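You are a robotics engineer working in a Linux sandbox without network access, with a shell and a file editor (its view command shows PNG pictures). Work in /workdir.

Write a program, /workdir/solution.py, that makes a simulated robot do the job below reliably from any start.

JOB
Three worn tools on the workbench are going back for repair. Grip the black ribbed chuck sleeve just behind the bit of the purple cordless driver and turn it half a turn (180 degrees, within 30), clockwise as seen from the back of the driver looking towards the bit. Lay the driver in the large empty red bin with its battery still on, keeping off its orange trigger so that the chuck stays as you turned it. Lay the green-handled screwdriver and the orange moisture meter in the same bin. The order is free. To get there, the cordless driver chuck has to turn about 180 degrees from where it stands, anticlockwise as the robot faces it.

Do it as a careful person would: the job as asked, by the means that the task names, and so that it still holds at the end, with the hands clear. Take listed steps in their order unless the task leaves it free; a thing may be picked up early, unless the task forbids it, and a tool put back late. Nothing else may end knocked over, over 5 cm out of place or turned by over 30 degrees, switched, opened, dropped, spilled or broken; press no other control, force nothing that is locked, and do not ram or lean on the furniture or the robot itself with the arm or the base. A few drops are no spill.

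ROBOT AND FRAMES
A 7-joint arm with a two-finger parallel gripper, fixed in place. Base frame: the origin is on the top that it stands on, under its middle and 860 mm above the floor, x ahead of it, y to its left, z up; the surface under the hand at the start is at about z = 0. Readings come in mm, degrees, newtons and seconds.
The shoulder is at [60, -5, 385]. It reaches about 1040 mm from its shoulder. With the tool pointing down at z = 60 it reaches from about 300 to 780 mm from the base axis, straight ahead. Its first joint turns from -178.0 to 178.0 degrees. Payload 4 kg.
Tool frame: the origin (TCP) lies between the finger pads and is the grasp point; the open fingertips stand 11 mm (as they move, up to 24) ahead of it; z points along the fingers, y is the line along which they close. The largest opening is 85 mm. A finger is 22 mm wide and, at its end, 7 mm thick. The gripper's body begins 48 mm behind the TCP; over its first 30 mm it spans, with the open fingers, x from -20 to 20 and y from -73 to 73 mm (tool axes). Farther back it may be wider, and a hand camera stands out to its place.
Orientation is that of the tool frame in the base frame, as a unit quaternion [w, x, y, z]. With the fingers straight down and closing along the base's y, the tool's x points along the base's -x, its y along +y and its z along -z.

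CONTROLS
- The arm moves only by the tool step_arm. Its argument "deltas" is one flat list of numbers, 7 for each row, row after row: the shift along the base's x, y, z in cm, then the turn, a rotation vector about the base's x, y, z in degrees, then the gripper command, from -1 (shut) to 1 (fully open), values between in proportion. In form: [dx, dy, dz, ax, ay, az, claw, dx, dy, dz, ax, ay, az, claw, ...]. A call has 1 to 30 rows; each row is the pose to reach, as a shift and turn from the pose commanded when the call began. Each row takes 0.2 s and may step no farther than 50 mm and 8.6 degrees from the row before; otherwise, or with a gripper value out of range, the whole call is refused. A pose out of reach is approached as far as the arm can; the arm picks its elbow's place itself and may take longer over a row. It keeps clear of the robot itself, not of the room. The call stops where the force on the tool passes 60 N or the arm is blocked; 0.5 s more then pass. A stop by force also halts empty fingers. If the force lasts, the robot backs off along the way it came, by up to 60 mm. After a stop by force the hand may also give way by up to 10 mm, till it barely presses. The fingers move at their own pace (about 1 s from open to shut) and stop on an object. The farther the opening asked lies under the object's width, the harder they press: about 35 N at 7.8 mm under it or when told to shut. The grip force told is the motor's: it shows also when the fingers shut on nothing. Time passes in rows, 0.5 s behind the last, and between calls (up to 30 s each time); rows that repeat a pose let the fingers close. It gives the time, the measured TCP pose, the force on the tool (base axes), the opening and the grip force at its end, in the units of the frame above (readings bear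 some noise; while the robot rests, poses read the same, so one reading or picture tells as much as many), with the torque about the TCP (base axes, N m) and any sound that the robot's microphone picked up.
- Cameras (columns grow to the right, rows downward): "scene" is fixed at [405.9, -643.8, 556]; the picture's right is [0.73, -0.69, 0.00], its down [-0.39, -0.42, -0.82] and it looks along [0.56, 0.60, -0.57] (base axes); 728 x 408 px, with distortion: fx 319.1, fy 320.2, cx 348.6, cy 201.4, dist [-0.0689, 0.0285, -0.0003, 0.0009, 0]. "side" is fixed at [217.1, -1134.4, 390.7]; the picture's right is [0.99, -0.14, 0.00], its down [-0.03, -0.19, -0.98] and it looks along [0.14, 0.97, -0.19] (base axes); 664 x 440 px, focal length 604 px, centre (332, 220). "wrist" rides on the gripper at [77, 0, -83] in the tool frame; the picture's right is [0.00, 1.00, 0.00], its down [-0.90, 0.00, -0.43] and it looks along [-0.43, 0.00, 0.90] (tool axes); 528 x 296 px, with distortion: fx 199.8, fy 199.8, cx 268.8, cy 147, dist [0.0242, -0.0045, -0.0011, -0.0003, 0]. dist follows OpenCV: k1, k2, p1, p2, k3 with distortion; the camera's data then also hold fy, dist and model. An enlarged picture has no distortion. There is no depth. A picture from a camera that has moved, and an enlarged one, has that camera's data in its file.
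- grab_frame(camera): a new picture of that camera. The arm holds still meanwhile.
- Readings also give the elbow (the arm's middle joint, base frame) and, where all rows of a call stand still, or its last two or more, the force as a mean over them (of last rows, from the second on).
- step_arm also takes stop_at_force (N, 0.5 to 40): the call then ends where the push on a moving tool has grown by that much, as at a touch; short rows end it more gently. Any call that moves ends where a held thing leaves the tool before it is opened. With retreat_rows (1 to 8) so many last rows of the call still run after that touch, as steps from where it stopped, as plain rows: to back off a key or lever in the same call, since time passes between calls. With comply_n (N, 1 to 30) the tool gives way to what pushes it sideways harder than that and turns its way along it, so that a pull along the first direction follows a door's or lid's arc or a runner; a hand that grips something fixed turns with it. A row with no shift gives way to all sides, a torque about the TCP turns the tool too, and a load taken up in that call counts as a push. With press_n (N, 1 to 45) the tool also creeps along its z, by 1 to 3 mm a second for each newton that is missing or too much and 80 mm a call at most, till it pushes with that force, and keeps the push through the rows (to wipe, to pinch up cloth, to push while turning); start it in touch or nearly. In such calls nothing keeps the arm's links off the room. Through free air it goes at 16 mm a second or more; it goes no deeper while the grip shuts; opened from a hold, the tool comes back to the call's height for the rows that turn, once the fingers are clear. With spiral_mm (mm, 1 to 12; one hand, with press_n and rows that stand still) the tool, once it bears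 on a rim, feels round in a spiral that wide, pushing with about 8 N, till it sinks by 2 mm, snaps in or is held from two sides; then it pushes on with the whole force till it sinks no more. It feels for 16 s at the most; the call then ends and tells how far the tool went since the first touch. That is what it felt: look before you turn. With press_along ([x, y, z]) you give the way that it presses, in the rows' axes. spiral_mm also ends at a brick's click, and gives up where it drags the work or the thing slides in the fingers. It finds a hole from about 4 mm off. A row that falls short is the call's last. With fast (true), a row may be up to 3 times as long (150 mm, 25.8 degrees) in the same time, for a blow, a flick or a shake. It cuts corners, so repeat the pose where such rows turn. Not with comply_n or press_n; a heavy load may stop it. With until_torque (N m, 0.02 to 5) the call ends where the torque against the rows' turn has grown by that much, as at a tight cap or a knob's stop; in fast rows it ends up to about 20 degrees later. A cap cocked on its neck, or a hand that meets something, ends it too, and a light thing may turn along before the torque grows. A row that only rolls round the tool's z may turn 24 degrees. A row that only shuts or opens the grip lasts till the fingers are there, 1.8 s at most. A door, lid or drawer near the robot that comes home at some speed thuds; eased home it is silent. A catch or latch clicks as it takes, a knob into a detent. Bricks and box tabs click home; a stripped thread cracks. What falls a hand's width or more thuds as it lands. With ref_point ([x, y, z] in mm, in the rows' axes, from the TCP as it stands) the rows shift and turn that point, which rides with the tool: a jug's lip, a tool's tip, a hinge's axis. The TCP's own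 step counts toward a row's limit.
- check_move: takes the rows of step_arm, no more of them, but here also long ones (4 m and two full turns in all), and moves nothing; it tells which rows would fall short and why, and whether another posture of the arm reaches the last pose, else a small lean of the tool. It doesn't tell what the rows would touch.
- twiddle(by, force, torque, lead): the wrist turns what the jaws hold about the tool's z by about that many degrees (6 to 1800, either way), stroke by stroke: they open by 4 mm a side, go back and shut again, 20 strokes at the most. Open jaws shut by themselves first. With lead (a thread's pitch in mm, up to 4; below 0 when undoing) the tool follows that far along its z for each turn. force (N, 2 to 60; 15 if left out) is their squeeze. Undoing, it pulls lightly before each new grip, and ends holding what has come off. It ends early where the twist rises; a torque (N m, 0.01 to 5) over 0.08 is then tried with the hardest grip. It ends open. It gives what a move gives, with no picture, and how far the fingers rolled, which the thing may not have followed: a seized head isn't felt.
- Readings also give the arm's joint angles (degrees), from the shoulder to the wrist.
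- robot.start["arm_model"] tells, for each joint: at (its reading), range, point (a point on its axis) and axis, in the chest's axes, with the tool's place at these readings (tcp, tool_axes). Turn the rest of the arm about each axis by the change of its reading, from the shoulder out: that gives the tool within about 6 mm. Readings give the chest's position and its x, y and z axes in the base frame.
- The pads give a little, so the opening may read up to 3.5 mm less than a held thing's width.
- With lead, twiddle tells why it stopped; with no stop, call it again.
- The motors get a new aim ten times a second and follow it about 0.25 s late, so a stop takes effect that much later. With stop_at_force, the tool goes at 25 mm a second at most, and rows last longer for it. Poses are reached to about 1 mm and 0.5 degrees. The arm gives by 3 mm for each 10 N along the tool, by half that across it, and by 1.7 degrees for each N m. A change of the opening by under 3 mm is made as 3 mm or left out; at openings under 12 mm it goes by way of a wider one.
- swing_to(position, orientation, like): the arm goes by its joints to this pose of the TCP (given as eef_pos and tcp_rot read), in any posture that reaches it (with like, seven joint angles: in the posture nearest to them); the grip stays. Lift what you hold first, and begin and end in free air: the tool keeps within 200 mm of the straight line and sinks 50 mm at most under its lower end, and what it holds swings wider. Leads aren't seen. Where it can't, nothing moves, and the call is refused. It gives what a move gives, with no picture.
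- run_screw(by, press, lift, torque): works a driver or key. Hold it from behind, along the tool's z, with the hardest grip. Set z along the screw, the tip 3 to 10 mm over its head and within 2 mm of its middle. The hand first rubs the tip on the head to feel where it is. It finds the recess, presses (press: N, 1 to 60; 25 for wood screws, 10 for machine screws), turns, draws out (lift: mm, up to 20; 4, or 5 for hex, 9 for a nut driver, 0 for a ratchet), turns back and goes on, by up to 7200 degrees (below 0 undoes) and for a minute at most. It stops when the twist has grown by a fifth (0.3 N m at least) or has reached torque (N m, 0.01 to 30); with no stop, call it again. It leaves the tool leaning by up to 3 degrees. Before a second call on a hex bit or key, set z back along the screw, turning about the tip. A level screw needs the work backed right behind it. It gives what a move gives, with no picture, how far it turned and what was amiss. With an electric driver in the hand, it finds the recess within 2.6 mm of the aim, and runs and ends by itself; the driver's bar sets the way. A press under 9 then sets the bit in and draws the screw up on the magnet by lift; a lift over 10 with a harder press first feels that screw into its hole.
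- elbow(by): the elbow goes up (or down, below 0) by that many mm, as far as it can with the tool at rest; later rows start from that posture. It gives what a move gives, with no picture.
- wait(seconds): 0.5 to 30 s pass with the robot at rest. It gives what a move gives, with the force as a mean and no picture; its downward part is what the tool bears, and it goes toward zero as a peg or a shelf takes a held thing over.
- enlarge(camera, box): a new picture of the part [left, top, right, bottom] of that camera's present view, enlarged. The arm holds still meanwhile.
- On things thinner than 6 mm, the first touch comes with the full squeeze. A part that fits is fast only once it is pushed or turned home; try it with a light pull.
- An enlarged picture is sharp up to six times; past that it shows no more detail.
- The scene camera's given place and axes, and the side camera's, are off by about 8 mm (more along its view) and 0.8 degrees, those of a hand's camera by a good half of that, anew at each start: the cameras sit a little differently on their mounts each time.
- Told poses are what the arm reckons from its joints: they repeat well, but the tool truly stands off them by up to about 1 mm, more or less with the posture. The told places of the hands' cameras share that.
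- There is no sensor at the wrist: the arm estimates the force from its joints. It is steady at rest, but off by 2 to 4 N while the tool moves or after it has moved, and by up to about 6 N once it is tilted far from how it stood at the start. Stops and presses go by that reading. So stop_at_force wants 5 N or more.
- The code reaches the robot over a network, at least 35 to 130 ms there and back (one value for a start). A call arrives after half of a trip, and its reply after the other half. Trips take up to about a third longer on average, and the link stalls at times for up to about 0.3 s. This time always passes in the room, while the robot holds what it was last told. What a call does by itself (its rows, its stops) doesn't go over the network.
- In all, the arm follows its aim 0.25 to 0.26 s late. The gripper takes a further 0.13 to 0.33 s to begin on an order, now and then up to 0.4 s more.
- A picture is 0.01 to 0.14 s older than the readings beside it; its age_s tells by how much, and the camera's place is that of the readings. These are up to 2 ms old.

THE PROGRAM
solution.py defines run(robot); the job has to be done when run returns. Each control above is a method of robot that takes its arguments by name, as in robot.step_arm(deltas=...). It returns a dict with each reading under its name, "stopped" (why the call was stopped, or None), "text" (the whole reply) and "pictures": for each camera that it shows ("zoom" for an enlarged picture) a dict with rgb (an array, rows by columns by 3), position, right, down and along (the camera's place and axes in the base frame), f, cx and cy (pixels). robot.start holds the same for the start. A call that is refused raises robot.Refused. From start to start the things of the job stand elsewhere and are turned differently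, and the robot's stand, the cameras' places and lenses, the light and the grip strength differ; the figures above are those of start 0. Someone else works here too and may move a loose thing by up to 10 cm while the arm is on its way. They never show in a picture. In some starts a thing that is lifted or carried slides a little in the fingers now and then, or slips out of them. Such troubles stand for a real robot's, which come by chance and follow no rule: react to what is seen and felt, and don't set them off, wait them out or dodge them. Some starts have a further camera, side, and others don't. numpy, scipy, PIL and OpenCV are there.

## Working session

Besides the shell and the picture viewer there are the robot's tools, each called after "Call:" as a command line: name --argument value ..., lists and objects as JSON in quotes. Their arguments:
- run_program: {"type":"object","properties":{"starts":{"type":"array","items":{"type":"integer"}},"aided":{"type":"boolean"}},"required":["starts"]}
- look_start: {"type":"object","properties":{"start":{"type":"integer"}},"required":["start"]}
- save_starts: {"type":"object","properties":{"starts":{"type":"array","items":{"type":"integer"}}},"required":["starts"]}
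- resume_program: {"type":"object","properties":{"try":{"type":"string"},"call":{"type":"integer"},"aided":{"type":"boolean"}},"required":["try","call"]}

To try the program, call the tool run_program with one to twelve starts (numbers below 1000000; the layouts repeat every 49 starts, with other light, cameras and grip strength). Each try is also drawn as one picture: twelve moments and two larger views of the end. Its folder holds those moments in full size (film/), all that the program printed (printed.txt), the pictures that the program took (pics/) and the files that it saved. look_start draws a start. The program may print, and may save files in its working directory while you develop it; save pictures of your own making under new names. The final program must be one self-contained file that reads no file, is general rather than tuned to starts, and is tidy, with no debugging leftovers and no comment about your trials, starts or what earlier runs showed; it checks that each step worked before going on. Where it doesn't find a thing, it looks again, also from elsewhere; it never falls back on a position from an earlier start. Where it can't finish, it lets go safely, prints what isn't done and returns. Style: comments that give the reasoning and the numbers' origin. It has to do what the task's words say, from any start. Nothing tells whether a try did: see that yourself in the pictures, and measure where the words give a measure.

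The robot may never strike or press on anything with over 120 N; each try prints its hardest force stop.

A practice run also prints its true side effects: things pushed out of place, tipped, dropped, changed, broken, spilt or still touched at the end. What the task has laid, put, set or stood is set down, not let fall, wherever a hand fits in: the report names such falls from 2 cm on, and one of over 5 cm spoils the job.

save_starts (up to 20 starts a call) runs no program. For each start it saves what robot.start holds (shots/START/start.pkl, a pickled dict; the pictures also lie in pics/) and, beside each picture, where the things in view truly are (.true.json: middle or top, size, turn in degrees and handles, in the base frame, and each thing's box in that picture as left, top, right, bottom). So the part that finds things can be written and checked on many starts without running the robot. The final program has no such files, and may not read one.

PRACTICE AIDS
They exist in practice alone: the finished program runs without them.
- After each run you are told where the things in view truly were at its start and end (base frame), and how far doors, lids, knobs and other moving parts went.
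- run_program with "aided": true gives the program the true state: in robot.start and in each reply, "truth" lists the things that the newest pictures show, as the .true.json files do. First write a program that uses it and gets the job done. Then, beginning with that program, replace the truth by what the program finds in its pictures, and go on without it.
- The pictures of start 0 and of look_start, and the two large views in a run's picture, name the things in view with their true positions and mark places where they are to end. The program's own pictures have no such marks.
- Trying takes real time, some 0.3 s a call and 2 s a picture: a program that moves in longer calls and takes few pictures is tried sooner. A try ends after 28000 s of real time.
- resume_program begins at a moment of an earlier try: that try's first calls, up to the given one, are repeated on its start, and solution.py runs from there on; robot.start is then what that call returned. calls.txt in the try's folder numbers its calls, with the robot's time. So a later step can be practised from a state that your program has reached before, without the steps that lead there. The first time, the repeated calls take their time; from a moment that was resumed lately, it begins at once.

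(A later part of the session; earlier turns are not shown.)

View /workdir/runs/033_start28/film.png

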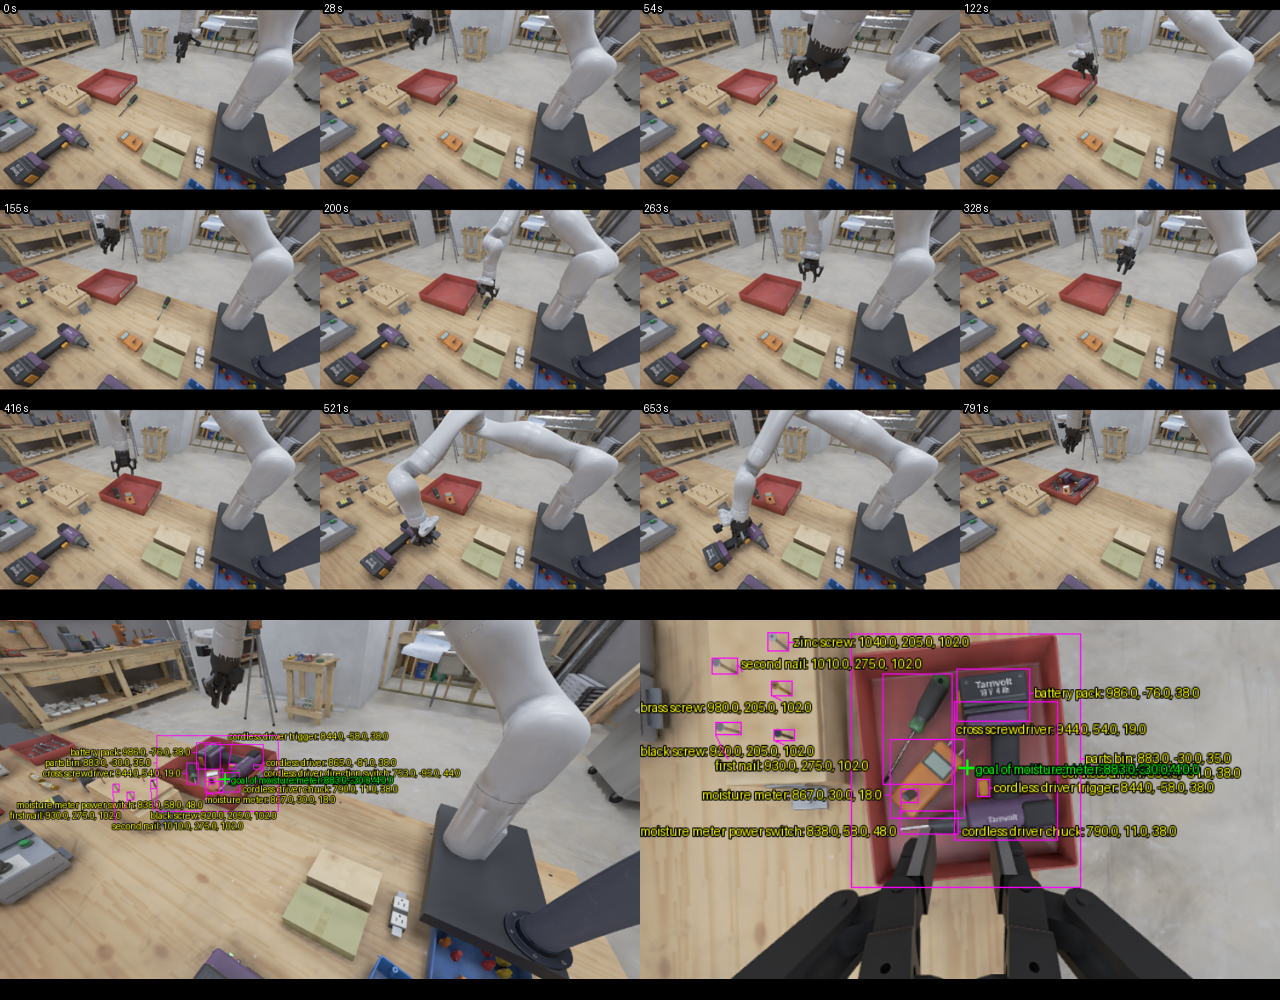

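Call:
run_program --starts '[49,99,149,200,250,301,352,402,452,506,562,612]' --aided true

```text
start 49: the program ran to its end; ended at 536 s after 195 calls; force stops 0; side effects: none; picture: runs/034_start49/film.png
truly, at the start (base frame, mm): cordless driver chuck middle [537.0, 400.0, 34.0], turned to -0.0 degrees (shut 0.0, open 360.0); cross screwdriver middle [290.0, -85.0, 15.0], turned 23.0 degrees; bad parts bin top [772.0, -6.0, 4.0], turned 172.0 degrees; cordless driver middle [635.0, 467.0, 34.0], turned 180.0 degrees; moisture meter middle [608.0, 275.0, 14.0], turned -115.0 degrees; parts bin middle [772.0, -6.0, 35.0], turned 172.0 degrees; black screw middle [820.0, 205.0, 102.0], slid to 0.0 (shut 0.0, open 25.0); moisture meter power switch middle [571.0, 292.0, 44.0], turned to -0.0 degrees (shut 0.0, open 50.0)
truly, at the end (base frame, mm): cordless driver chuck middle [819.0, 57.0, 38.0], turned to 177.2 degrees (shut 0.0, open 360.0); cross screwdriver middle [802.0, -115.0, 19.0], turned -143.0 degrees; bad parts bin top [761.0, -18.0, 4.0], turned 172.0 degrees; cordless driver middle [712.0, 6.0, 38.0], turned -9.0 degrees; moisture meter middle [832.0, -1.0, 18.0], turned 102.0 degrees; cordless driver trigger middle [739.0, 20.0, 38.0], slid to -0.0 (shut 0.0, open 8.0); battery pack middle [688.0, -114.0, 38.0], turned -9.0 degrees; cordless driver direction switch middle [724.0, 118.0, 44.0], turned to 0.1 degrees (shut 0.0, open 50.0); parts bin middle [761.0, -18.0, 35.0], turned 172.0 degrees; moisture meter power switch middle [872.0, 7.0, 48.0], turned to -0.0 degrees (shut 0.0, open 50.0); black screw middle [820.0, 205.0, 102.0], slid to 0.0 (shut 0.0, open 25.0); brass screw middle [880.0, 205.0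, 102.0], slid to 0.0 (shut 0.0, open 25.0); first nail middle [830.0, 275.0, 102.0], slid to 0.0 (shut 0.0, open 25.0); zinc screw middle [940.0, 205.0, 102.0], slid to 0.0 (shut 0.0, open 25.0); second nail middle [910.0, 275.0, 102.0], slid to 0.0 (shut 0.0, open 25.0)
truly, parts that move: cordless driver chuck turns from 0 (shut) to 360 (open) degrees: -0 at the start, -0.9 to 179 on the way, 177.2 at the end; black screw slides from 0 (shut) to 25 (open) mm: 0 at the start, 0 to 0 on the way, 0 at the end; moisture meter power switch turns from 0 (shut) to 50 (open) degrees: -0 at the start, -0 to -0 on the way, -0 at the end; brass screw slides from 0 (shut) to 25 (open) mm: 0 at the start, 0 to 0 on the way, 0 at the end; first nail slides from 0 (shut) to 25 (open) mm: 0 at the start, 0 to 0 on the way, 0 at the end; second nail slides from 0 (shut) to 25 (open) mm: 0 at the start, 0 to 0 on the way, 0 at the end; third nail slides from 0 (shut) to 25 (open) mm: 0 at the start, 0 to 0 on the way, 0 at the end; cordless driver direction switch turns from 0 (shut) to 50 (open) degrees: 0 at the start, 0 to 0.1 on the way, 0.1 at the end
Looking again: the meter does not show under the hand as it should.
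Done: the chuck is turned and the three tools lie in the bin.

start 99: the program ran to its end; ended at 642 s after 227 calls; force stops 0; side effects: none; picture: runs/034_start99/film.png
truly, at the start (base frame, mm): cordless driver chuck middle [733.0, -168.0, 34.0], turned to -0.0 degrees (shut 0.0, open 360.0); cross screwdriver middle [153.0, -206.0, 15.0], turned -24.0 degrees; bad parts bin top [605.0, -605.0, 4.0], turned 26.0 degrees; cordless driver middle [850.0, -189.0, 34.0], turned 135.0 degrees; moisture meter middle [709.0, -307.0, 14.0], turned 13.0 degrees; moisture meter power switch middle [718.0, -347.0, 44.0], turned to -0.0 degrees (shut 0.0, open 50.0); parts bin middle [605.0, -605.0, 35.0], turned 26.0 degrees; pine block middle [325.0, -85.0, 19.0], turned -44.0 degrees; black screw middle [795.0, -506.0, 102.0], slid to 0.0 (shut 0.0, open 25.0); cordless driver direction switch middle [774.0, -273.0, 40.0], turned to 0.0 degrees (shut 0.0, open 50.0)
truly, at the end (base frame, mm): cordless driver chuck middle [590.0, -497.0, 38.0], turned to 178.4 degrees (shut 0.0, open 360.0); cross screwdriver middle [681.0, -649.0, 19.0], turned -107.0 degrees; bad parts bin top [595.0, -594.0, 4.0], turned 28.0 degrees; cordless driver middle [533.0, -601.0, 38.0], turned 27.0 degrees; moisture meter middle [637.0, -541.0, 18.0], turned -44.0 degrees; cordless driver direction switch middle [478.0, -503.0, 44.0], turned to 0.0 degrees (shut 0.0, open 50.0); moisture meter power switch middle [609.0, -571.0, 48.0], turned to -0.0 degrees (shut 0.0, open 50.0); cordless driver trigger middle [547.0, -574.0, 38.0], slid to -0.0 (shut 0.0, open 8.0); parts bin middle [595.0, -594.0, 35.0], turned 28.0 degrees; battery pack middle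 [583.0, -712.0, 38.0], turned 27.0 degrees; black screw middle [795.0, -506.0, 102.0], slid to 0.0 (shut 0.0, open 25.0); brass screw middle [838.0, -548.0, 102.0], slid to 0.0 (shut 0.0, open 25.0); first nail middle [852.0, -463.0, 102.0], slid to 0.0 (shut 0.0, open 25.0); zinc screw middle [880.0, -590.0, 102.0], slid to 0.0 (shut 0.0, open 25.0); second nail middle [909.0, -520.0, 102.0], slid to 0.0 (shut 0.0, open 25.0)
truly, parts that move: cordless driver chuck turns from 0 (shut) to 360 (open) degrees: -0 at the start, -0.2 to 179 on the way, 178.4 at the end; moisture meter power switch turns from 0 (shut) to 50 (open) degrees: -0 at the start, -0 to -0 on the way, -0 at the end; black screw slides from 0 (shut) to 25 (open) mm: 0 at the start, 0 to 0 on the way, 0 at the end; cordless driver direction switch turns from 0 (shut) to 50 (open) degrees: 0 at the start, 0 to 0 on the way, 0 at the end; brass screw slides from 0 (shut) to 25 (open) mm: 0 at the start, 0 to 0 on the way, 0 at the end; first nail slides from 0 (shut) to 25 (open) mm: 0 at the start, 0 to 0 on the way, 0 at the end; second nail slides from 0 (shut) to 25 (open) mm: 0 at the start, 0 to 0 on the way, 0 at the end; zinc screw slides from 0 (shut) to 25 (open) mm: 0 at the start, 0 to 0 on the way, 0 at the end
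Looking again: the meter does not show under the hand as it should.
Done: the chuck is turned and the three tools lie in the bin.

start 149: the program ran to its end; ended at 521 s after 193 calls; force stops 0; side effects: none; picture: runs/034_start149/film.png
truly, at the start (base frame, mm): cordless driver chuck middle [537.0, 400.0, 34.0], turned to -0.0 degrees (shut 0.0, open 360.0); cross screwdriver middle [375.0, 209.0, 15.0], turned -111.0 degrees; bad parts bin top [745.0, -2.0, 4.0], turned 180.0 degrees; cordless driver middle [635.0, 467.0, 34.0], turned 180.0 degrees; moisture meter middle [514.0, 247.0, 14.0], turned 157.0 degrees; moisture meter power switch middle [530.0, 284.0, 44.0], turned to -0.0 degrees (shut 0.0, open 50.0); cordless driver direction switch middle [640.0, 354.0, 40.0], turned to 0.0 degrees (shut 0.0, open 50.0); pine block middle [190.0, 170.0, 19.0], turned 1.0 degrees; parts bin middle [745.0, -2.0, 35.0], turned 180.0 degrees; black screw middle [820.0, 205.0, 102.0], slid to 0.0 (shut 0.0, open 25.0); treated block middle [190.0, 280.0, 19.0], turned 1.0 degrees; first nail middle [830.0, 275.0, 102.0], slid to 0.0 (shut 0.0, open 25.0); cordless driver trigger middle [610.0, 449.0, 34.0], slid to -0.0 (shut 0.0, open 8.0)
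truly, at the end (base frame, mm): cordless driver chuck middle [782.0, 71.0, 38.0], turned to 178.9 degrees (shut 0.0, open 360.0); cross screwdriver middle [815.0, -74.0, 19.0], turned 55.0 degrees; bad parts bin top [735.0, -14.0, 4.0], turned 180.0 degrees; cordless driver middle [685.0, 4.0, 38.0], turned 0.0 degrees; moisture meter middle [796.0, -2.0, 18.0], turned 134.0 degrees; cordless driver trigger middle [710.0, 22.0, 38.0], slid to -0.0 (shut 0.0, open 8.0); battery pack middle [680.0, -118.0, 38.0], turned 0.0 degrees; cordless driver direction switch middle [679.0, 117.0, 44.0], turned to 0.0 degrees (shut 0.0, open 50.0); parts bin middle [735.0, -14.0, 35.0], turned 180.0 degrees; moisture meter power switch middle [825.0, 26.0, 48.0], turned to -0.0 degrees (shut 0.0, open 50.0); black screw middle [820.0, 205.0, 102.0], slid to 0.0 (shut 0.0, open 25.0); brass screw middle [880.0, 205.0, 102.0], slid to 0.0 (shut 0.0, open 25.0); first nail middle [830.0, 275.0, 102.0], slid to 0.0 (shut 0.0, open 25.0); zinc screw middle [940.0, 205.0, 102.0], slid to 0.0 (shut 0.0, open 25.0); second nail middle [910.0, 275.0, 102.0], slid to 0.0 (shut 0.0, open 25.0)
truly, parts that move: cordless driver chuck turns from 0 (shut) to 360 (open) degrees: -0 at the start, -1.6 to 179 on the way, 178.9 at the end; moisture meter power switch turns from 0 (shut) to 50 (open) degrees: -0 at the start, -0 to -0 on the way, -0 at the end; cordless driver direction switch turns from 0 (shut) to 50 (open) degrees: 0 at the start, 0 to 0 on the way, 0 at the end; black screw slides from 0 (shut) to 25 (open) mm: 0 at the start, 0 to 0 on the way, 0 at the end; first nail slides from 0 (shut) to 25 (open) mm: 0 at the start, 0 to 0 on the way, 0 at the end; cordless driver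 trigger slides from 0 (shut) to 8 (open) mm: -0 at the start, -0 to -0 on the way, -0 at the end; brass screw slides from 0 (shut) to 25 (open) mm: 0 at the start, 0 to 0 on the way, 0 at the end; second nail slides from 0 (shut) to 25 (open) mm: 0 at the start, 0 to 0 on the way, 0 at the end
Looking again: the screwdriver does not show under the hand as it should.
Done: the chuck is turned and the three tools lie in the bin.

start 200: the program ran to its end; ended at 727 s after 269 calls; force stops 0; side effects: none; picture: runs/034_start200/film.png
truly, at the start (base frame, mm): cordless driver chuck middle [637.0, 400.0, 34.0], turned to -0.0 degrees (shut 0.0, open 360.0); cross screwdriver middle [590.0, 11.0, 15.0], turned 76.0 degrees; bad parts bin top [892.0, 0.0, 4.0], turned 74.0 degrees; cordless driver middle [735.0, 467.0, 34.0], turned 180.0 degrees; moisture meter middle [555.0, 208.0, 14.0], turned -140.0 degrees; moisture meter power switch middle [529.0, 239.0, 44.0], turned to -0.0 degrees (shut 0.0, open 50.0); battery pack middle [370.0, 500.0, 84.0], turned 0.0 degrees; treated block middle [290.0, 280.0, 19.0], turned 1.0 degrees; pine block middle [290.0, 170.0, 19.0], turned 1.0 degrees; cordless driver direction switch middle [740.0, 354.0, 40.0], turned to 0.0 degrees (shut 0.0, open 50.0); battery charger plug middle [480.0, 680.0, 200.0], turned 0.0 degrees
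truly, at the end (base frame, mm): cordless driver chuck middle [803.0, 59.0, 38.0], turned to 177.9 degrees (shut 0.0, open 360.0); cross screwdriver middle [952.0, 60.0, 19.0], turned 130.0 degrees; bad parts bin top [876.0, -3.0, 4.0], turned 75.0 degrees; cordless driver middle [845.0, -52.0, 38.0], turned 77.0 degrees; moisture meter middle [880.0, 59.0, 18.0], turned -150.0 degrees; cordless driver direction switch middle [734.0, -31.0, 44.0], turned to 0.0 degrees (shut 0.0, open 50.0); cordless driver trigger middle [833.0, -24.0, 38.0], slid to -0.0 (shut 0.0, open 8.0); moisture meter power switch middle [860.0, 94.0, 48.0], turned to -0.0 degrees (shut 0.0, open 50.0); parts bin middle [876.0, -3.0, 35.0], turned 75.0 degrees; black screw middle [920.0, 205.0, 102.0], slid to 0.0 (shut 0.0, open 25.0); battery pack middle [963.0, -85.0, 38.0], turned 77.0 degrees; brass screw middle [980.0, 205.0, 102.0], slid to 0.0 (shut 0.0, open 25.0); first nail middle [930.0, 275.0, 102.0], slid to 0.0 (shut 0.0, open 25.0); zinc screw middle [1040.0, 205.0, 102.0], slid to 0.0 (shut 0.0, open 25.0); second nail middle [1010.0, 275.0, 102.0], slid to 0.0 (shut 0.0, open 25.0)
truly, parts that move: cordless driver chuck turns from 0 (shut) to 360 (open) degrees: -0 at the start, -0.6 to 179.7 on the way, 177.9 at the end; moisture meter power switch turns from 0 (shut) to 50 (open) degrees: -0 at the start, -0 to -0 on the way, -0 at the end; cordless driver direction switch turns from 0 (shut) to 50 (open) degrees: 0 at the start, 0 to 0 on the way, 0 at the end; cordless driver trigger slides from 0 (shut) to 8 (open) mm: -0 at the start, -0 to -0 on the way, -0 at the end; black screw slides from 0 (shut) to 25 (open) mm: 0 at the start, 0 to 0 on the way, 0 at the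 end; brass screw slides from 0 (shut) to 25 (open) mm: 0 at the start, 0 to 0 on the way, 0 at the end; first nail slides from 0 (shut) to 25 (open) mm: 0 at the start, 0 to 0 on the way, 0 at the end; zinc screw slides from 0 (shut) to 25 (open) mm: 0 at the start, 0 to 0 on the way, 0 at the end
Looking again: the arm stopped at [554. -32.  65.]: stopped in row 5: the held thing left the tool; the commanded pose is now the measured one.
Done: the chuck is turned and the three tools lie in the bin.

start 250: the program ran to its end; ended at 1076 s after 496 calls; force stops 0; side effects: none; picture: runs/034_start250/film.png
truly, at the start (base frame, mm): cordless driver chuck middle [637.0, 400.0, 34.0], turned to -0.0 degrees (shut 0.0, open 360.0); cross screwdriver middle [465.0, -26.0, 15.0], turned -63.0 degrees; bad parts bin top [779.0, -40.0, 4.0], turned -92.0 degrees; cordless driver middle [735.0, 467.0, 34.0], turned 180.0 degrees; moisture meter middle [524.0, 335.0, 14.0], turned 119.0 degrees; battery pack middle [370.0, 500.0, 84.0], turned 0.0 degrees; battery charger plug middle [480.0, 680.0, 200.0], turned 0.0 degrees; treated block middle [290.0, 280.0, 19.0], turned 1.0 degrees; switch box middle [150.0, 360.0, 35.0], turned -10.0 degrees; battery charger cord middle [457.0, 647.0, 55.0]; moisture meter power switch middle [560.0, 354.0, 44.0], turned to -0.0 degrees (shut 0.0, open 50.0); square outlet box middle [130.0, 600.0, 20.0], turned 6.0 degrees; pine block middle [290.0, 170.0, 19.0], turned 1.0 degrees; work light power switch middle [-5.0, 448.0, 94.0], turned to -0.0 degrees (shut 0.0, open 50.0); box of wood screws middle [570.0, 630.0, 30.0], turned -2.0 degrees; duplex receptacle middle [150.0, 190.0, 13.0],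 turned 5.0 degrees
truly, at the end (base frame, mm): cordless driver chuck middle [688.0, 6.0, 38.0], turned to 179.0 degrees (shut 0.0, open 360.0); cross screwdriver middle [836.0, 27.0, 19.0], turned 141.0 degrees; bad parts bin top [772.0, -49.0, 4.0], turned -94.0 degrees; cordless driver middle [749.0, -96.0, 38.0], turned 86.0 degrees; moisture meter middle [763.0, 13.0, 18.0], turned -140.0 degrees; cordless driver direction switch middle [636.0, -93.0, 44.0], turned to 0.0 degrees (shut 0.0, open 50.0); cordless driver trigger middle [732.0, -70.0, 38.0], slid to -0.0 (shut 0.0, open 8.0); moisture meter power switch middle [737.0, 44.0, 48.0], turned to -0.0 degrees (shut 0.0, open 50.0); parts bin middle [772.0, -49.0, 35.0], turned -94.0 degrees; battery pack middle [870.0, -109.0, 38.0], turned 86.0 degrees; black screw middle [920.0, 205.0, 102.0], slid to 0.0 (shut 0.0, open 25.0); brass screw middle [980.0, 205.0, 102.0], slid to 0.0 (shut 0.0, open 25.0)
truly, parts that move: cordless driver chuck turns from 0 (shut) to 360 (open) degrees: -0 at the start, -0.3 to 179 on the way, 179 at the end; moisture meter power switch turns from 0 (shut) to 50 (open) degrees: -0 at the start, -0 to -0 on the way, -0 at the end; work light power switch turns from 0 (shut) to 50 (open) degrees: -0 at the start, -0 to -0 on the way, -0 at the end; cordless driver direction switch turns from 0 (shut) to 50 (open) degrees: 0 at the start, 0 to 0 on the way, 0 at the end; cordless driver trigger slides from 0 (shut) to 8 (open) mm: -0 at the start, -0 to -0 on the way, -0 at the end; black screw slides from 0 (shut) to 25 (open) mm: 0 at the start, 0 to 0 on the way, 0 at the end; first nail slides from 0 (shut) to 25 (open) mm: 0 at the start, 0 to 0 on the way, 0 at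 the end; brass screw slides from 0 (shut) to 25 (open) mm: 0 at the start, 0 to 0 on the way, 0 at the end
Looking again: the screwdriver does not show under the hand as it should.
Looking again: a finger met something beside the screwdriver.
Looking again: a finger met something beside the screwdriver.
Looking again: a finger met something beside the screwdriver.
Looking again: a finger met something beside the screwdriver.
Looking again: a finger met something beside the screwdriver.
Looking again: a finger met something beside the screwdriver.
Looking again: a finger met something beside the screwdriver.
Looking again: a finger met something beside the screwdriver.
Looking again: a finger met something beside the screwdriver.
Looking again: a finger met something beside the screwdriver.
Done: the chuck is turned and the three tools lie in the bin.

start 301: the program ran to its end; ended at 643 s after 217 calls; force stops 0; side effects: none; picture: runs/034_start301/film.png
truly, at the start (base frame, mm): cordless driver chuck middle [637.0, 400.0, 34.0], turned to -0.0 degrees (shut 0.0, open 360.0); cross screwdriver middle [355.0, 13.0, 15.0], turned 161.0 degrees; bad parts bin top [919.0, -11.0, 4.0], turned -109.0 degrees; cordless driver middle [735.0, 467.0, 34.0], turned 180.0 degrees; moisture meter middle [568.0, 185.0, 14.0], turned -20.0 degrees; battery pack middle [370.0, 500.0, 84.0], turned 0.0 degrees; treated block middle [290.0, 280.0, 19.0], turned 1.0 degrees; battery charger plug middle [480.0, 680.0, 200.0], turned 0.0 degrees; switch box middle [150.0, 360.0, 35.0], turned -10.0 degrees; battery charger cord middle [457.0, 647.0, 55.0]; pine block middle [290.0, 170.0, 19.0], turned 1.0 degrees; square outlet box middle [130.0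, 600.0, 20.0], turned 6.0 degrees; box of wood screws middle [570.0, 630.0, 30.0], turned -2.0 degrees; duplex receptacle middle [150.0, 190.0, 13.0], turned 5.0 degrees; work light power switch middle [-5.0, 448.0, 94.0], turned to -0.0 degrees (shut 0.0, open 50.0); moisture meter power switch middle [554.0, 147.0, 44.0], turned to -0.0 degrees (shut 0.0, open 50.0)
truly, at the end (base frame, mm): cordless driver chuck middle [844.0, 52.0, 38.0], turned to 178.7 degrees (shut 0.0, open 360.0); cross screwdriver middle [997.0, 37.0, 19.0], turned 128.0 degrees; bad parts bin top [913.0, -18.0, 4.0], turned -107.0 degrees; cordless driver middle [882.0, -61.0, 38.0], turned 74.0 degrees; moisture meter middle [919.0, 44.0, 18.0], turned -153.0 degrees; cordless driver direction switch middle [772.0, -35.0, 44.0], turned to 0.0 degrees (shut 0.0, open 50.0); cordless driver trigger middle [871.0, -32.0, 38.0], slid to -0.0 (shut 0.0, open 8.0); moisture meter power switch middle [900.0, 80.0, 48.0], turned to -0.0 degrees (shut 0.0, open 50.0); parts bin middle [913.0, -18.0, 35.0], turned -107.0 degrees; black screw middle [920.0, 205.0, 102.0], slid to 0.0 (shut 0.0, open 25.0); battery pack middle [998.0, -99.0, 38.0], turned 74.0 degrees; brass screw middle [980.0, 205.0, 102.0], slid to 0.0 (shut 0.0, open 25.0); zinc screw middle [1040.0, 205.0, 102.0], slid to 0.0 (shut 0.0, open 25.0); first nail middle [930.0, 275.0, 102.0], slid to 0.0 (shut 0.0, open 25.0); second nail middle [1010.0, 275.0, 102.0], slid to 0.0 (shut 0.0, open 25.0); green deck screw middle [1100.0, 205.0, 77.0], slid to 24.5 (shut 0.0, open 25.0)
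truly, parts that move: cordless driver chuck turns from 0 (shut) to 360 (open) degrees: -0 at the start, -0.5 to 178.7 on the way, 178.7 at the end; work light power switch turns from 0 (shut) to 50 (open) degrees: -0 at the start, -0 to -0 on the way, -0 at the end; moisture meter power switch turns from 0 (shut) to 50 (open) degrees: -0 at the start, -0 to -0 on the way, -0 at the end; cordless driver direction switch turns from 0 (shut) to 50 (open) degrees: 0 at the start, 0 to 0 on the way, 0 at the end; black screw slides from 0 (shut) to 25 (open) mm: 0 at the start, 0 to 0 on the way, 0 at the end; first nail slides from 0 (shut) to 25 (open) mm: 0 at the start, 0 to 0 on the way, 0 at the end; cordless driver trigger slides from 0 (shut) to 8 (open) mm: -0 at the start, -0 to -0 on the way, -0 at the end; brass screw slides from 0 (shut) to 25 (open) mm: 0 at the start, 0 to 0 on the way, 0 at the end
Done: the chuck is turned and the three tools lie in the bin.

start 352: the program ran to its end; ended at 674 s after 263 calls; force stops 0; side effects: none; picture: runs/034_start352/film.png
truly, at the start (base frame, mm): cordless driver chuck middle [400.0, -537.0, 34.0], turned to -0.0 degrees (shut 0.0, open 360.0); cross screwdriver middle [14.0, -508.0, 15.0], turned -150.0 degrees; bad parts bin top [-1.0, -745.0, 4.0], turned 90.0 degrees; cordless driver middle [467.0, -635.0, 34.0], turned 90.0 degrees; moisture meter middle [73.0, -250.0, 14.0], turned -175.0 degrees; cordless driver direction switch middle [354.0, -640.0, 40.0], turned to 0.0 degrees (shut 0.0, open 50.0); moisture meter power switch middle [69.0, -210.0, 44.0], turned to -0.0 degrees (shut 0.0, open 50.0); cordless driver trigger middle [449.0, -610.0, 34.0], slid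 to -0.0 (shut 0.0, open 8.0); pine block middle [170.0, -190.0, 19.0], turned -89.0 degrees; treated block middle [280.0, -190.0, 19.0], turned -89.0 degrees; black screw middle [205.0, -820.0, 102.0], slid to 0.0 (shut 0.0, open 25.0); first nail middle [275.0, -830.0, 102.0], slid to 0.0 (shut 0.0, open 25.0); battery pack middle [500.0, -270.0, 84.0], turned -90.0 degrees; parts bin middle [-1.0, -745.0, 35.0], turned 90.0 degrees
truly, at the end (base frame, mm): cordless driver chuck middle [55.0, -792.0, 38.0], turned to 178.8 degrees (shut 0.0, open 360.0); cross screwdriver middle [12.0, -812.0, 19.0], turned -37.0 degrees; bad parts bin top [-13.0, -735.0, 4.0], turned 89.0 degrees; cordless driver middle [-2.0, -687.0, 38.0], turned -96.0 degrees; moisture meter middle [-110.0, -803.0, 18.0], turned 41.0 degrees; cordless driver trigger middle [14.0, -714.0, 38.0], slid to -0.0 (shut 0.0, open 8.0); cordless driver direction switch middle [111.0, -694.0, 44.0], turned to 0.0 degrees (shut 0.0, open 50.0); battery pack middle [-122.0, -669.0, 38.0], turned -96.0 degrees; parts bin middle [-13.0, -735.0, 35.0], turned 89.0 degrees; moisture meter power switch middle [-84.0, -834.0, 48.0], turned to -0.0 degrees (shut 0.0, open 50.0); black screw middle [205.0, -820.0, 102.0], slid to 0.0 (shut 0.0, open 25.0); brass screw middle [205.0, -880.0, 102.0], slid to 0.0 (shut 0.0, open 25.0); first nail middle [275.0, -830.0, 102.0], slid to 0.0 (shut 0.0, open 25.0); zinc screw middle [205.0, -940.0, 102.0], slid to 0.0 (shut 0.0, open 25.0); second nail middle [275.0, -910.0, 102.0], slid to 0.0 (shut 0.0, open 25.0)
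truly, parts that move: cordless driver chuck turns from 0 (shut) to 360 (open) degrees: -0 at the start, -0.6 to 178.8 on the way, 178.8 at the end; cordless driver direction switch turns from 0 (shut) to 50 (open) degrees: 0 at the start, 0 to 0 on the way, 0 at the end; moisture meter power switch turns from 0 (shut) to 50 (open) degrees: -0 at the start, -0 to 0.1 on the way, -0 at the end; cordless driver trigger slides from 0 (shut) to 8 (open) mm: -0 at the start, -0 to -0 on the way, -0 at the end; black screw slides from 0 (shut) to 25 (open) mm: 0 at the start, 0 to 0 on the way, 0 at the end; first nail slides from 0 (shut) to 25 (open) mm: 0 at the start, 0 to 0 on the way, 0 at the end; brass screw slides from 0 (shut) to 25 (open) mm: 0 at the start, 0 to 0 on the way, 0 at the end; second nail slides from 0 (shut) to 25 (open) mm: 0 at the start, 0 to 0 on the way, 0 at the end
Looking again: the arm stopped at [  46. -393.   94.]: stopped in row 5: the held thing left the tool; the commanded pose is now the measured one.
Looking again: the fingers are 0 mm apart, which is not the meter.
Done: the chuck is turned and the three tools lie in the bin.

start 402: the program ran to its end; ended at 437 s after 152 calls; force stops 0; side effects: none; picture: runs/034_start402/film.png
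truly, at the start (base frame, mm): cordless driver chuck middle [537.0, 400.0, 34.0], turned to -0.0 degrees (shut 0.0, open 360.0); cross screwdriver middle [327.0, -44.0, 15.0], turned 120.0 degrees; bad parts bin top [644.0, 8.0, 4.0], turned 54.0 degrees; cordless driver middle [635.0, 467.0, 34.0], turned 180.0 degrees; moisture meter middle [440.0, 360.0, 14.0], turned 134.0 degrees; parts bin middle [644.0, 8.0, 35.0], turned 54.0 degrees; black screw middle [820.0, 205.0, 102.0], slid to 0.0 (shut 0.0, open 25.0); cordless driver direction switch middle [640.0, 354.0, 40.0], turned to 0.0 degrees (shut 0.0, open 50.0); moisture meter power switch middle [470.0, 389.0, 44.0], turned to -0.0 degrees (shut 0.0, open 50.0); first nail middle [830.0, 275.0, 102.0], slid to 0.0 (shut 0.0, open 25.0); brass screw middle [880.0, 205.0, 102.0], slid to 0.0 (shut 0.0, open 25.0); pine block middle [190.0, 170.0, 19.0], turned 1.0 degrees
truly, at the end (base frame, mm): cordless driver chuck middle [601.0, 94.0, 38.0], turned to 179.8 degrees (shut 0.0, open 360.0); cross screwdriver middle [747.0, -2.0, 19.0], turned -80.0 degrees; bad parts bin top [644.0, 8.0, 4.0], turned 54.0 degrees; cordless driver middle [594.0, -25.0, 38.0], turned 52.0 degrees; moisture meter middle [659.0, 78.0, 18.0], turned 163.0 degrees; cordless driver direction switch middle [502.0, 41.0, 44.0], turned to 0.1 degrees (shut 0.0, open 50.0); cordless driver trigger middle [595.0, 6.0, 38.0], slid to -0.0 (shut 0.0, open 8.0); parts bin middle [644.0, 8.0, 35.0], turned 54.0 degrees; moisture meter power switch middle [671.0, 117.0, 48.0], turned to -0.0 degrees (shut 0.0, open 50.0); battery pack middle [687.0, -103.0, 38.0], turned 52.0 degrees; black screw middle [820.0, 205.0, 102.0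], slid to 0.0 (shut 0.0, open 25.0); brass screw middle [880.0, 205.0, 102.0], slid to 0.0 (shut 0.0, open 25.0); first nail middle [830.0, 275.0, 102.0], slid to 0.0 (shut 0.0, open 25.0)
truly, parts that move: cordless driver chuck turns from 0 (shut) to 360 (open) degrees: -0 at the start, -0 to 179.8 on the way, 179.8 at the end; black screw slides from 0 (shut) to 25 (open) mm: 0 at the start, 0 to 0 on the way, 0 at the end; cordless driver direction switch turns from 0 (shut) to 50 (open) degrees: 0 at the start, 0 to 0.1 on the way, 0.1 at the end; moisture meter power switch turns from 0 (shut) to 50 (open) degrees: -0 at the start, -0 to -0 on the way, -0 at the end; first nail slides from 0 (shut) to 25 (open) mm: 0 at the start, 0 to 0 on the way, 0 at the end; brass screw slides from 0 (shut) to 25 (open) mm: 0 at the start, 0 to 0 on the way, 0 at the end; second nail slides from 0 (shut) to 25 (open) mm: 0 at the start, 0 to 0 on the way, 0 at the end; zinc screw slides from 0 (shut) to 25 (open) mm: 0 at the start, 0 to 0 on the way, 0 at the end
Done: the chuck is turned and the three tools lie in the bin.

start 452: the program ran to its end; ended at 625 s after 214 calls; force stops 0; side effects: none; picture: runs/034_start452/film.png
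truly, at the start (base frame, mm): cordless driver chuck middle [637.0, 400.0, 34.0], turned to -0.0 degrees (shut 0.0, open 360.0); cross screwdriver middle [410.0, -84.0, 15.0], turned 10.0 degrees; bad parts bin top [835.0, -32.0, 4.0], turned 89.0 degrees; cordless driver middle [735.0, 467.0, 34.0], turned 180.0 degrees; moisture meter middle [500.0, 307.0, 14.0], turned -150.0 degrees
truly, at the end (base frame, mm): cordless driver chuck middle [739.0, 15.0, 38.0], turned to 180.0 degrees (shut 0.0, open 360.0); cross screwdriver middle [886.0, 45.0, 19.0], turned 144.0 degrees; bad parts bin top [824.0, -33.0, 4.0], turned 88.0 degrees; cordless driver middle [806.0, -83.0, 38.0], turned 90.0 degrees; moisture meter middle [814.0, 27.0, 18.0], turned -138.0 degrees; cordless driver direction switch middle [693.0, -88.0, 44.0], turned to 0.0 degrees (shut 0.0, open 50.0); cordless driver trigger middle [787.0, -58.0, 38.0], slid to -0.0 (shut 0.0, open 8.0); moisture meter power switch middle [786.0, 57.0, 48.0], turned to -0.0 degrees (shut 0.0, open 50.0); parts bin middle [824.0, -33.0, 35.0], turned 88.0 degrees; battery pack middle [927.0, -89.0, 38.0], turned 90.0 degrees; black screw middle [920.0, 205.0, 102.0], slid to 0.0 (shut 0.0, open 25.0); brass screw middle [980.0, 205.0, 102.0], slid to 0.0 (shut 0.0, open 25.0); first nail middle [930.0, 275.0, 102.0], slid to 0.0 (shut 0.0, open 25.0)
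truly, parts that move: cordless driver chuck turns from 0 (shut) to 360 (open) degrees: -0 at the start, -0.6 to 180 on the way, 180 at the end; black screw slides from 0 (shut) to 25 (open) mm: 0 at the start, 0 to 0 on the way, 0 at the end; first nail slides from 0 (shut) to 25 (open) mm: 0 at the start, 0 to 0 on the way, 0 at the end; cordless driver direction switch turns from 0 (shut) to 50 (open) degrees: 0 at the start, 0 to 0 on the way, 0 at the end; brass screw slides from 0 (shut) to 25 (open) mm: 0 at the start, 0 to 0 on the way, 0 at the end; zinc screw slides from 0 (shut) to 25 (open) mm: 0 at the start, 0 to 0 on the way, 0 at the end; second nail slides from 0 (shut) to 25 (open) mm: 0 at the start, 0 to 0 on the way, 0 at the end; cordless driver trigger slides from 0 (shut) to 8 (open) mm: -0 at the start, -0 to -0 on the way, -0 at the end
Done: the chuck is turned and the three tools lie in the bin.

start 506: the program ran to its end; ended at 721 s after 299 calls; force stops 0; side effects: none; picture: runs/034_start506/film.png
truly, at the start (base frame, mm): cordless driver chuck middle [587.0, 400.0, 34.0], turned to -0.0 degrees (shut 0.0, open 360.0); cross screwdriver middle [447.0, 139.0, 15.0], turned -64.0 degrees; bad parts bin top [712.0, -26.0, 4.0], turned 98.0 degrees; cordless driver middle [685.0, 467.0, 34.0], turned 180.0 degrees; moisture meter middle [645.0, 243.0, 14.0], turned -69.0 degrees; parts bin middle [712.0, -26.0, 35.0], turned 98.0 degrees; moisture meter power switch middle [607.0, 229.0, 44.0], turned to -0.0 degrees (shut 0.0, open 50.0)
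truly, at the end (base frame, mm): cordless driver chuck middle [611.0, -2.0, 38.0], turned to 179.5 degrees (shut 0.0, open 360.0); cross screwdriver middle [753.0, 49.0, 19.0], turned 153.0 degrees; bad parts bin top [705.0, -37.0, 4.0], turned 98.0 degrees; cordless driver middle [692.0, -90.0, 38.0], turned 98.0 degrees; moisture meter middle [685.0, 23.0, 18.0], turned -128.0 degrees; moisture meter power switch middle [653.0, 48.0, 48.0], turned to -0.0 degrees (shut 0.0, open 50.0); cordless driver trigger middle [670.0, -68.0, 38.0], slid to -0.0 (shut 0.0, open 8.0); cordless driver direction switch middle [581.0, -111.0, 44.0], turned to 0.0 degrees (shut 0.0, open 50.0); parts bin middle [705.0, -37.0, 35.0], turned 98.0 degrees; battery pack middle [813.0, -77.0, 38.0], turned 98.0 degrees; black screw middle [870.0, 205.0, 102.0], slid to 0.0 (shut 0.0, open 25.0); brass screw middle [930.0, 205.0, 102.0], slid to 0.0 (shut 0.0, open 25.0)
truly, parts that move: cordless driver chuck turns from 0 (shut) to 360 (open) degrees: -0 at the start, -0.6 to 179.5 on the way, 179.5 at the end; moisture meter power switch turns from 0 (shut) to 50 (open) degrees: -0 at the start, -0 to -0 on the way, -0 at the end; black screw slides from 0 (shut) to 25 (open) mm: 0 at the start, 0 to 0 on the way, 0 at the end; brass screw slides from 0 (shut) to 25 (open) mm: 0 at the start, 0 to 0 on the way, 0 at the end; first nail slides from 0 (shut) to 25 (open) mm: 0 at the start, 0 to 0 on the way, 0 at the end; zinc screw slides from 0 (shut) to 25 (open) mm: 0 at the start, 0 to 0 on the way, 0 at the end; second nail slides from 0 (shut) to 25 (open) mm: 0 at the start, 0 to 0 on the way, 0 at the end; green deck screw slides from 0 (shut) to 25 (open) mm: 24.5 at the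 start, 24.5 to 24.5 on the way, 24.5 at the end
Looking again: the arm stopped at [432. 174. 114.]: stopped in row 5: the held thing left the tool; the commanded pose is now the measured one.
Looking again: the arm stopped at [404. 192. 120.]: stopped in row 7: the held thing left the tool; the commanded pose is now the measured one.
Looking again: the arm stopped at [656. 207. 106.]: stopped in row 7: the held thing left the tool; the commanded pose is now the measured one.
Done: the chuck is turned and the three tools lie in the bin.

start 562: the program ran to its end; ended at 611 s after 197 calls; force stops 0; side effects: none; picture: runs/034_start562/film.png
truly, at the start (base frame, mm): cordless driver chuck middle [400.0, -587.0, 34.0], turned to -0.0 degrees (shut 0.0, open 360.0); cross screwdriver middle [7.0, -245.0, 15.0], turned -173.0 degrees; bad parts bin top [-4.0, -886.0, 4.0], turned 9.0 degrees; cordless driver middle [468.0, -685.0, 34.0], turned 90.0 degrees; moisture meter middle [398.0, -504.0, 14.0], turned -50.0 degrees; pine block middle [170.0, -240.0, 19.0], turned -89.0 degrees; moisture meter power switch middle [367.0, -530.0, 44.0], turned to -0.0 degrees (shut 0.0, open 50.0); treated block middle [280.0, -240.0, 19.0], turned -89.0 degrees
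truly, at the end (base frame, mm): cordless driver chuck middle [23.0, -792.0, 38.0], turned to 179.0 degrees (shut 0.0, open 360.0); cross screwdriver middle [78.0, -938.0, 19.0], turned 64.0 degrees; bad parts bin top [-10.0, -887.0, 4.0], turned 10.0 degrees; cordless driver middle [-59.0, -877.0, 38.0], turned 12.0 degrees; moisture meter middle [50.0, -863.0, 18.0], turned 143.0 degrees; moisture meter power switch middle [75.0, -831.0, 48.0], turned to -0.0 degrees (shut 0.0, open 50.0); cordless driver trigger middle [-38.0, -855.0, 38.0], slid to -0.0 (shut 0.0, open 8.0); cordless driver direction switch middle [-87.0, -768.0, 44.0], turned to 0.0 degrees (shut 0.0, open 50.0); black screw middle [205.0, -870.0, 102.0], slid to 0.0 (shut 0.0, open 25.0); parts bin middle [-10.0, -887.0, 35.0], turned 10.0 degrees; brass screw middle [205.0, -930.0, 102.0], slid to 0.0 (shut 0.0, open 25.0); battery pack middle [-39.0, -998.0, 38.0], turned 12.0 degrees; zinc screw middle [205.0, -990.0, 102.0], slid to 0.0 (shut 0.0, open 25.0); first nail middle [275.0, -880.0, 102.0], slid to 0.0 (shut 0.0, open 25.0); second nail middle [275.0, -960.0, 102.0], slid to 0.0 (shut 0.0, open 25.0); green deck screw middle [205.0, -1050.0, 77.0], slid to 24.5 (shut 0.0, open 25.0)
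truly, parts that move: cordless driver chuck turns from 0 (shut) to 360 (open) degrees: -0 at the start, -0.5 to 179 on the way, 179 at the end; moisture meter power switch turns from 0 (shut) to 50 (open) degrees: -0 at the start, -0 to -0 on the way, -0 at the end; black screw slides from 0 (shut) to 25 (open) mm: 0 at the start, 0 to 0 on the way, 0 at the end; zinc screw slides from 0 (shut) to 25 (open) mm: 0 at the start, 0 to 0 on the way, 0 at the end; second nail slides from 0 (shut) to 25 (open) mm: 0 at the start, 0 to 0 on the way, 0 at the end; cordless driver direction switch turns from 0 (shut) to 50 (open) degrees: 0 at the start, 0 to 0 on the way, 0 at the end; brass screw slides from 0 (shut) to 25 (open) mm: 0 at the start, 0 to 0 on the way, 0 at the end; first nail slides from 0 (shut) to 25 (open) mm: 0 at the start, 0 to 0 on the way, 0 at the end
Done: the chuck is turned and the three tools lie in the bin.

start 612: the program ran to its end; ended at 722 s after 212 calls; force stops 0; side effects: none; picture: runs/034_start612/film.png
truly, at the start (base frame, mm): cordless driver chuck middle [769.0, -203.0, 34.0], turned to -0.0 degrees (shut 0.0, open 360.0); cross screwdriver middle [174.0, -218.0, 15.0], turned -86.0 degrees; bad parts bin top [660.0, -687.0, 4.0], turned -141.0 degrees; cordless driver middle [885.0, -225.0, 34.0], turned 135.0 degrees; moisture meter middle [769.0, -353.0, 14.0], turned 46.0 degrees; pine block middle [361.0, -120.0, 19.0], turned -44.0 degrees; treated block middle [438.0, -42.0, 19.0], turned -44.0 degrees; duplex receptacle middle [276.0, -7.0, 13.0], turned -40.0 degrees
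truly, at the end (base frame, mm): cordless driver chuck middle [632.0, -588.0, 38.0], turned to 178.8 degrees (shut 0.0, open 360.0); cross screwdriver middle [748.0, -682.0, 19.0], turned 93.0 degrees; bad parts bin top [649.0, -685.0, 4.0], turned -141.0 degrees; cordless driver middle [600.0, -702.0, 38.0], turned 39.0 degrees; moisture meter middle [687.0, -633.0, 18.0], turned 172.0 degrees; cordless driver direction switch middle [524.0, -618.0, 44.0], turned to 0.0 degrees (shut 0.0, open 50.0); cordless driver trigger middle [607.0, -672.0, 38.0], slid to -0.0 (shut 0.0, open 8.0); moisture meter power switch middle [692.0, -593.0, 48.0], turned to -0.0 degrees (shut 0.0, open 50.0); parts bin middle [649.0, -685.0, 35.0], turned -141.0 degrees; black screw middle [831.0, -541.0, 102.0], slid to 0.0 (shut 0.0, open 25.0); battery pack middle [673.0, -799.0, 38.0], turned 39.0 degrees; brass screw middle [873.0, -583.0, 102.0], slid to 0.0 (shut 0.0, open 25.0); first nail middle [887.0, -499.0, 102.0], slid to 0.0 (shut 0.0, open 25.0); zinc screw middle [916.0, -626.0, 102.0], slid to 0.0 (shut 0.0, open 25.0); second nail middle [944.0, -555.0, 102.0], slid to 0.0 (shut 0.0, open 25.0); green deck screw middle [958.0, -668.0, 77.0], slid to 24.5 (shut 0.0, open 25.0)
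truly, parts that move: cordless driver chuck turns from 0 (shut) to 360 (open) degrees: -0 at the start, -0.2 to 178.9 on the way, 178.8 at the end; moisture meter power switch turns from 0 (shut) to 50 (open) degrees: -0 at the start, -0 to -0 on the way, -0 at the end; black screw slides from 0 (shut) to 25 (open) mm: 0 at the start, 0 to 0 on the way, 0 at the end; brass screw slides from 0 (shut) to 25 (open) mm: 0 at the start, 0 to 0 on the way, 0 at the end; first nail slides from 0 (shut) to 25 (open) mm: 0 at the start, 0 to 0 on the way, 0 at the end; cordless driver direction switch turns from 0 (shut) to 50 (open) degrees: 0 at the start, 0 to 0 on the way, 0 at the end; zinc screw slides from 0 (shut) to 25 (open) mm: 0 at the start, 0 to 0 on the way, 0 at the end; cordless driver trigger slides from 0 (shut) to 8 (open) mm: -0 at the start, -0 to -0 on the way, -0 at the end
Done: the chuck is turned and the three tools lie in the bin.
```

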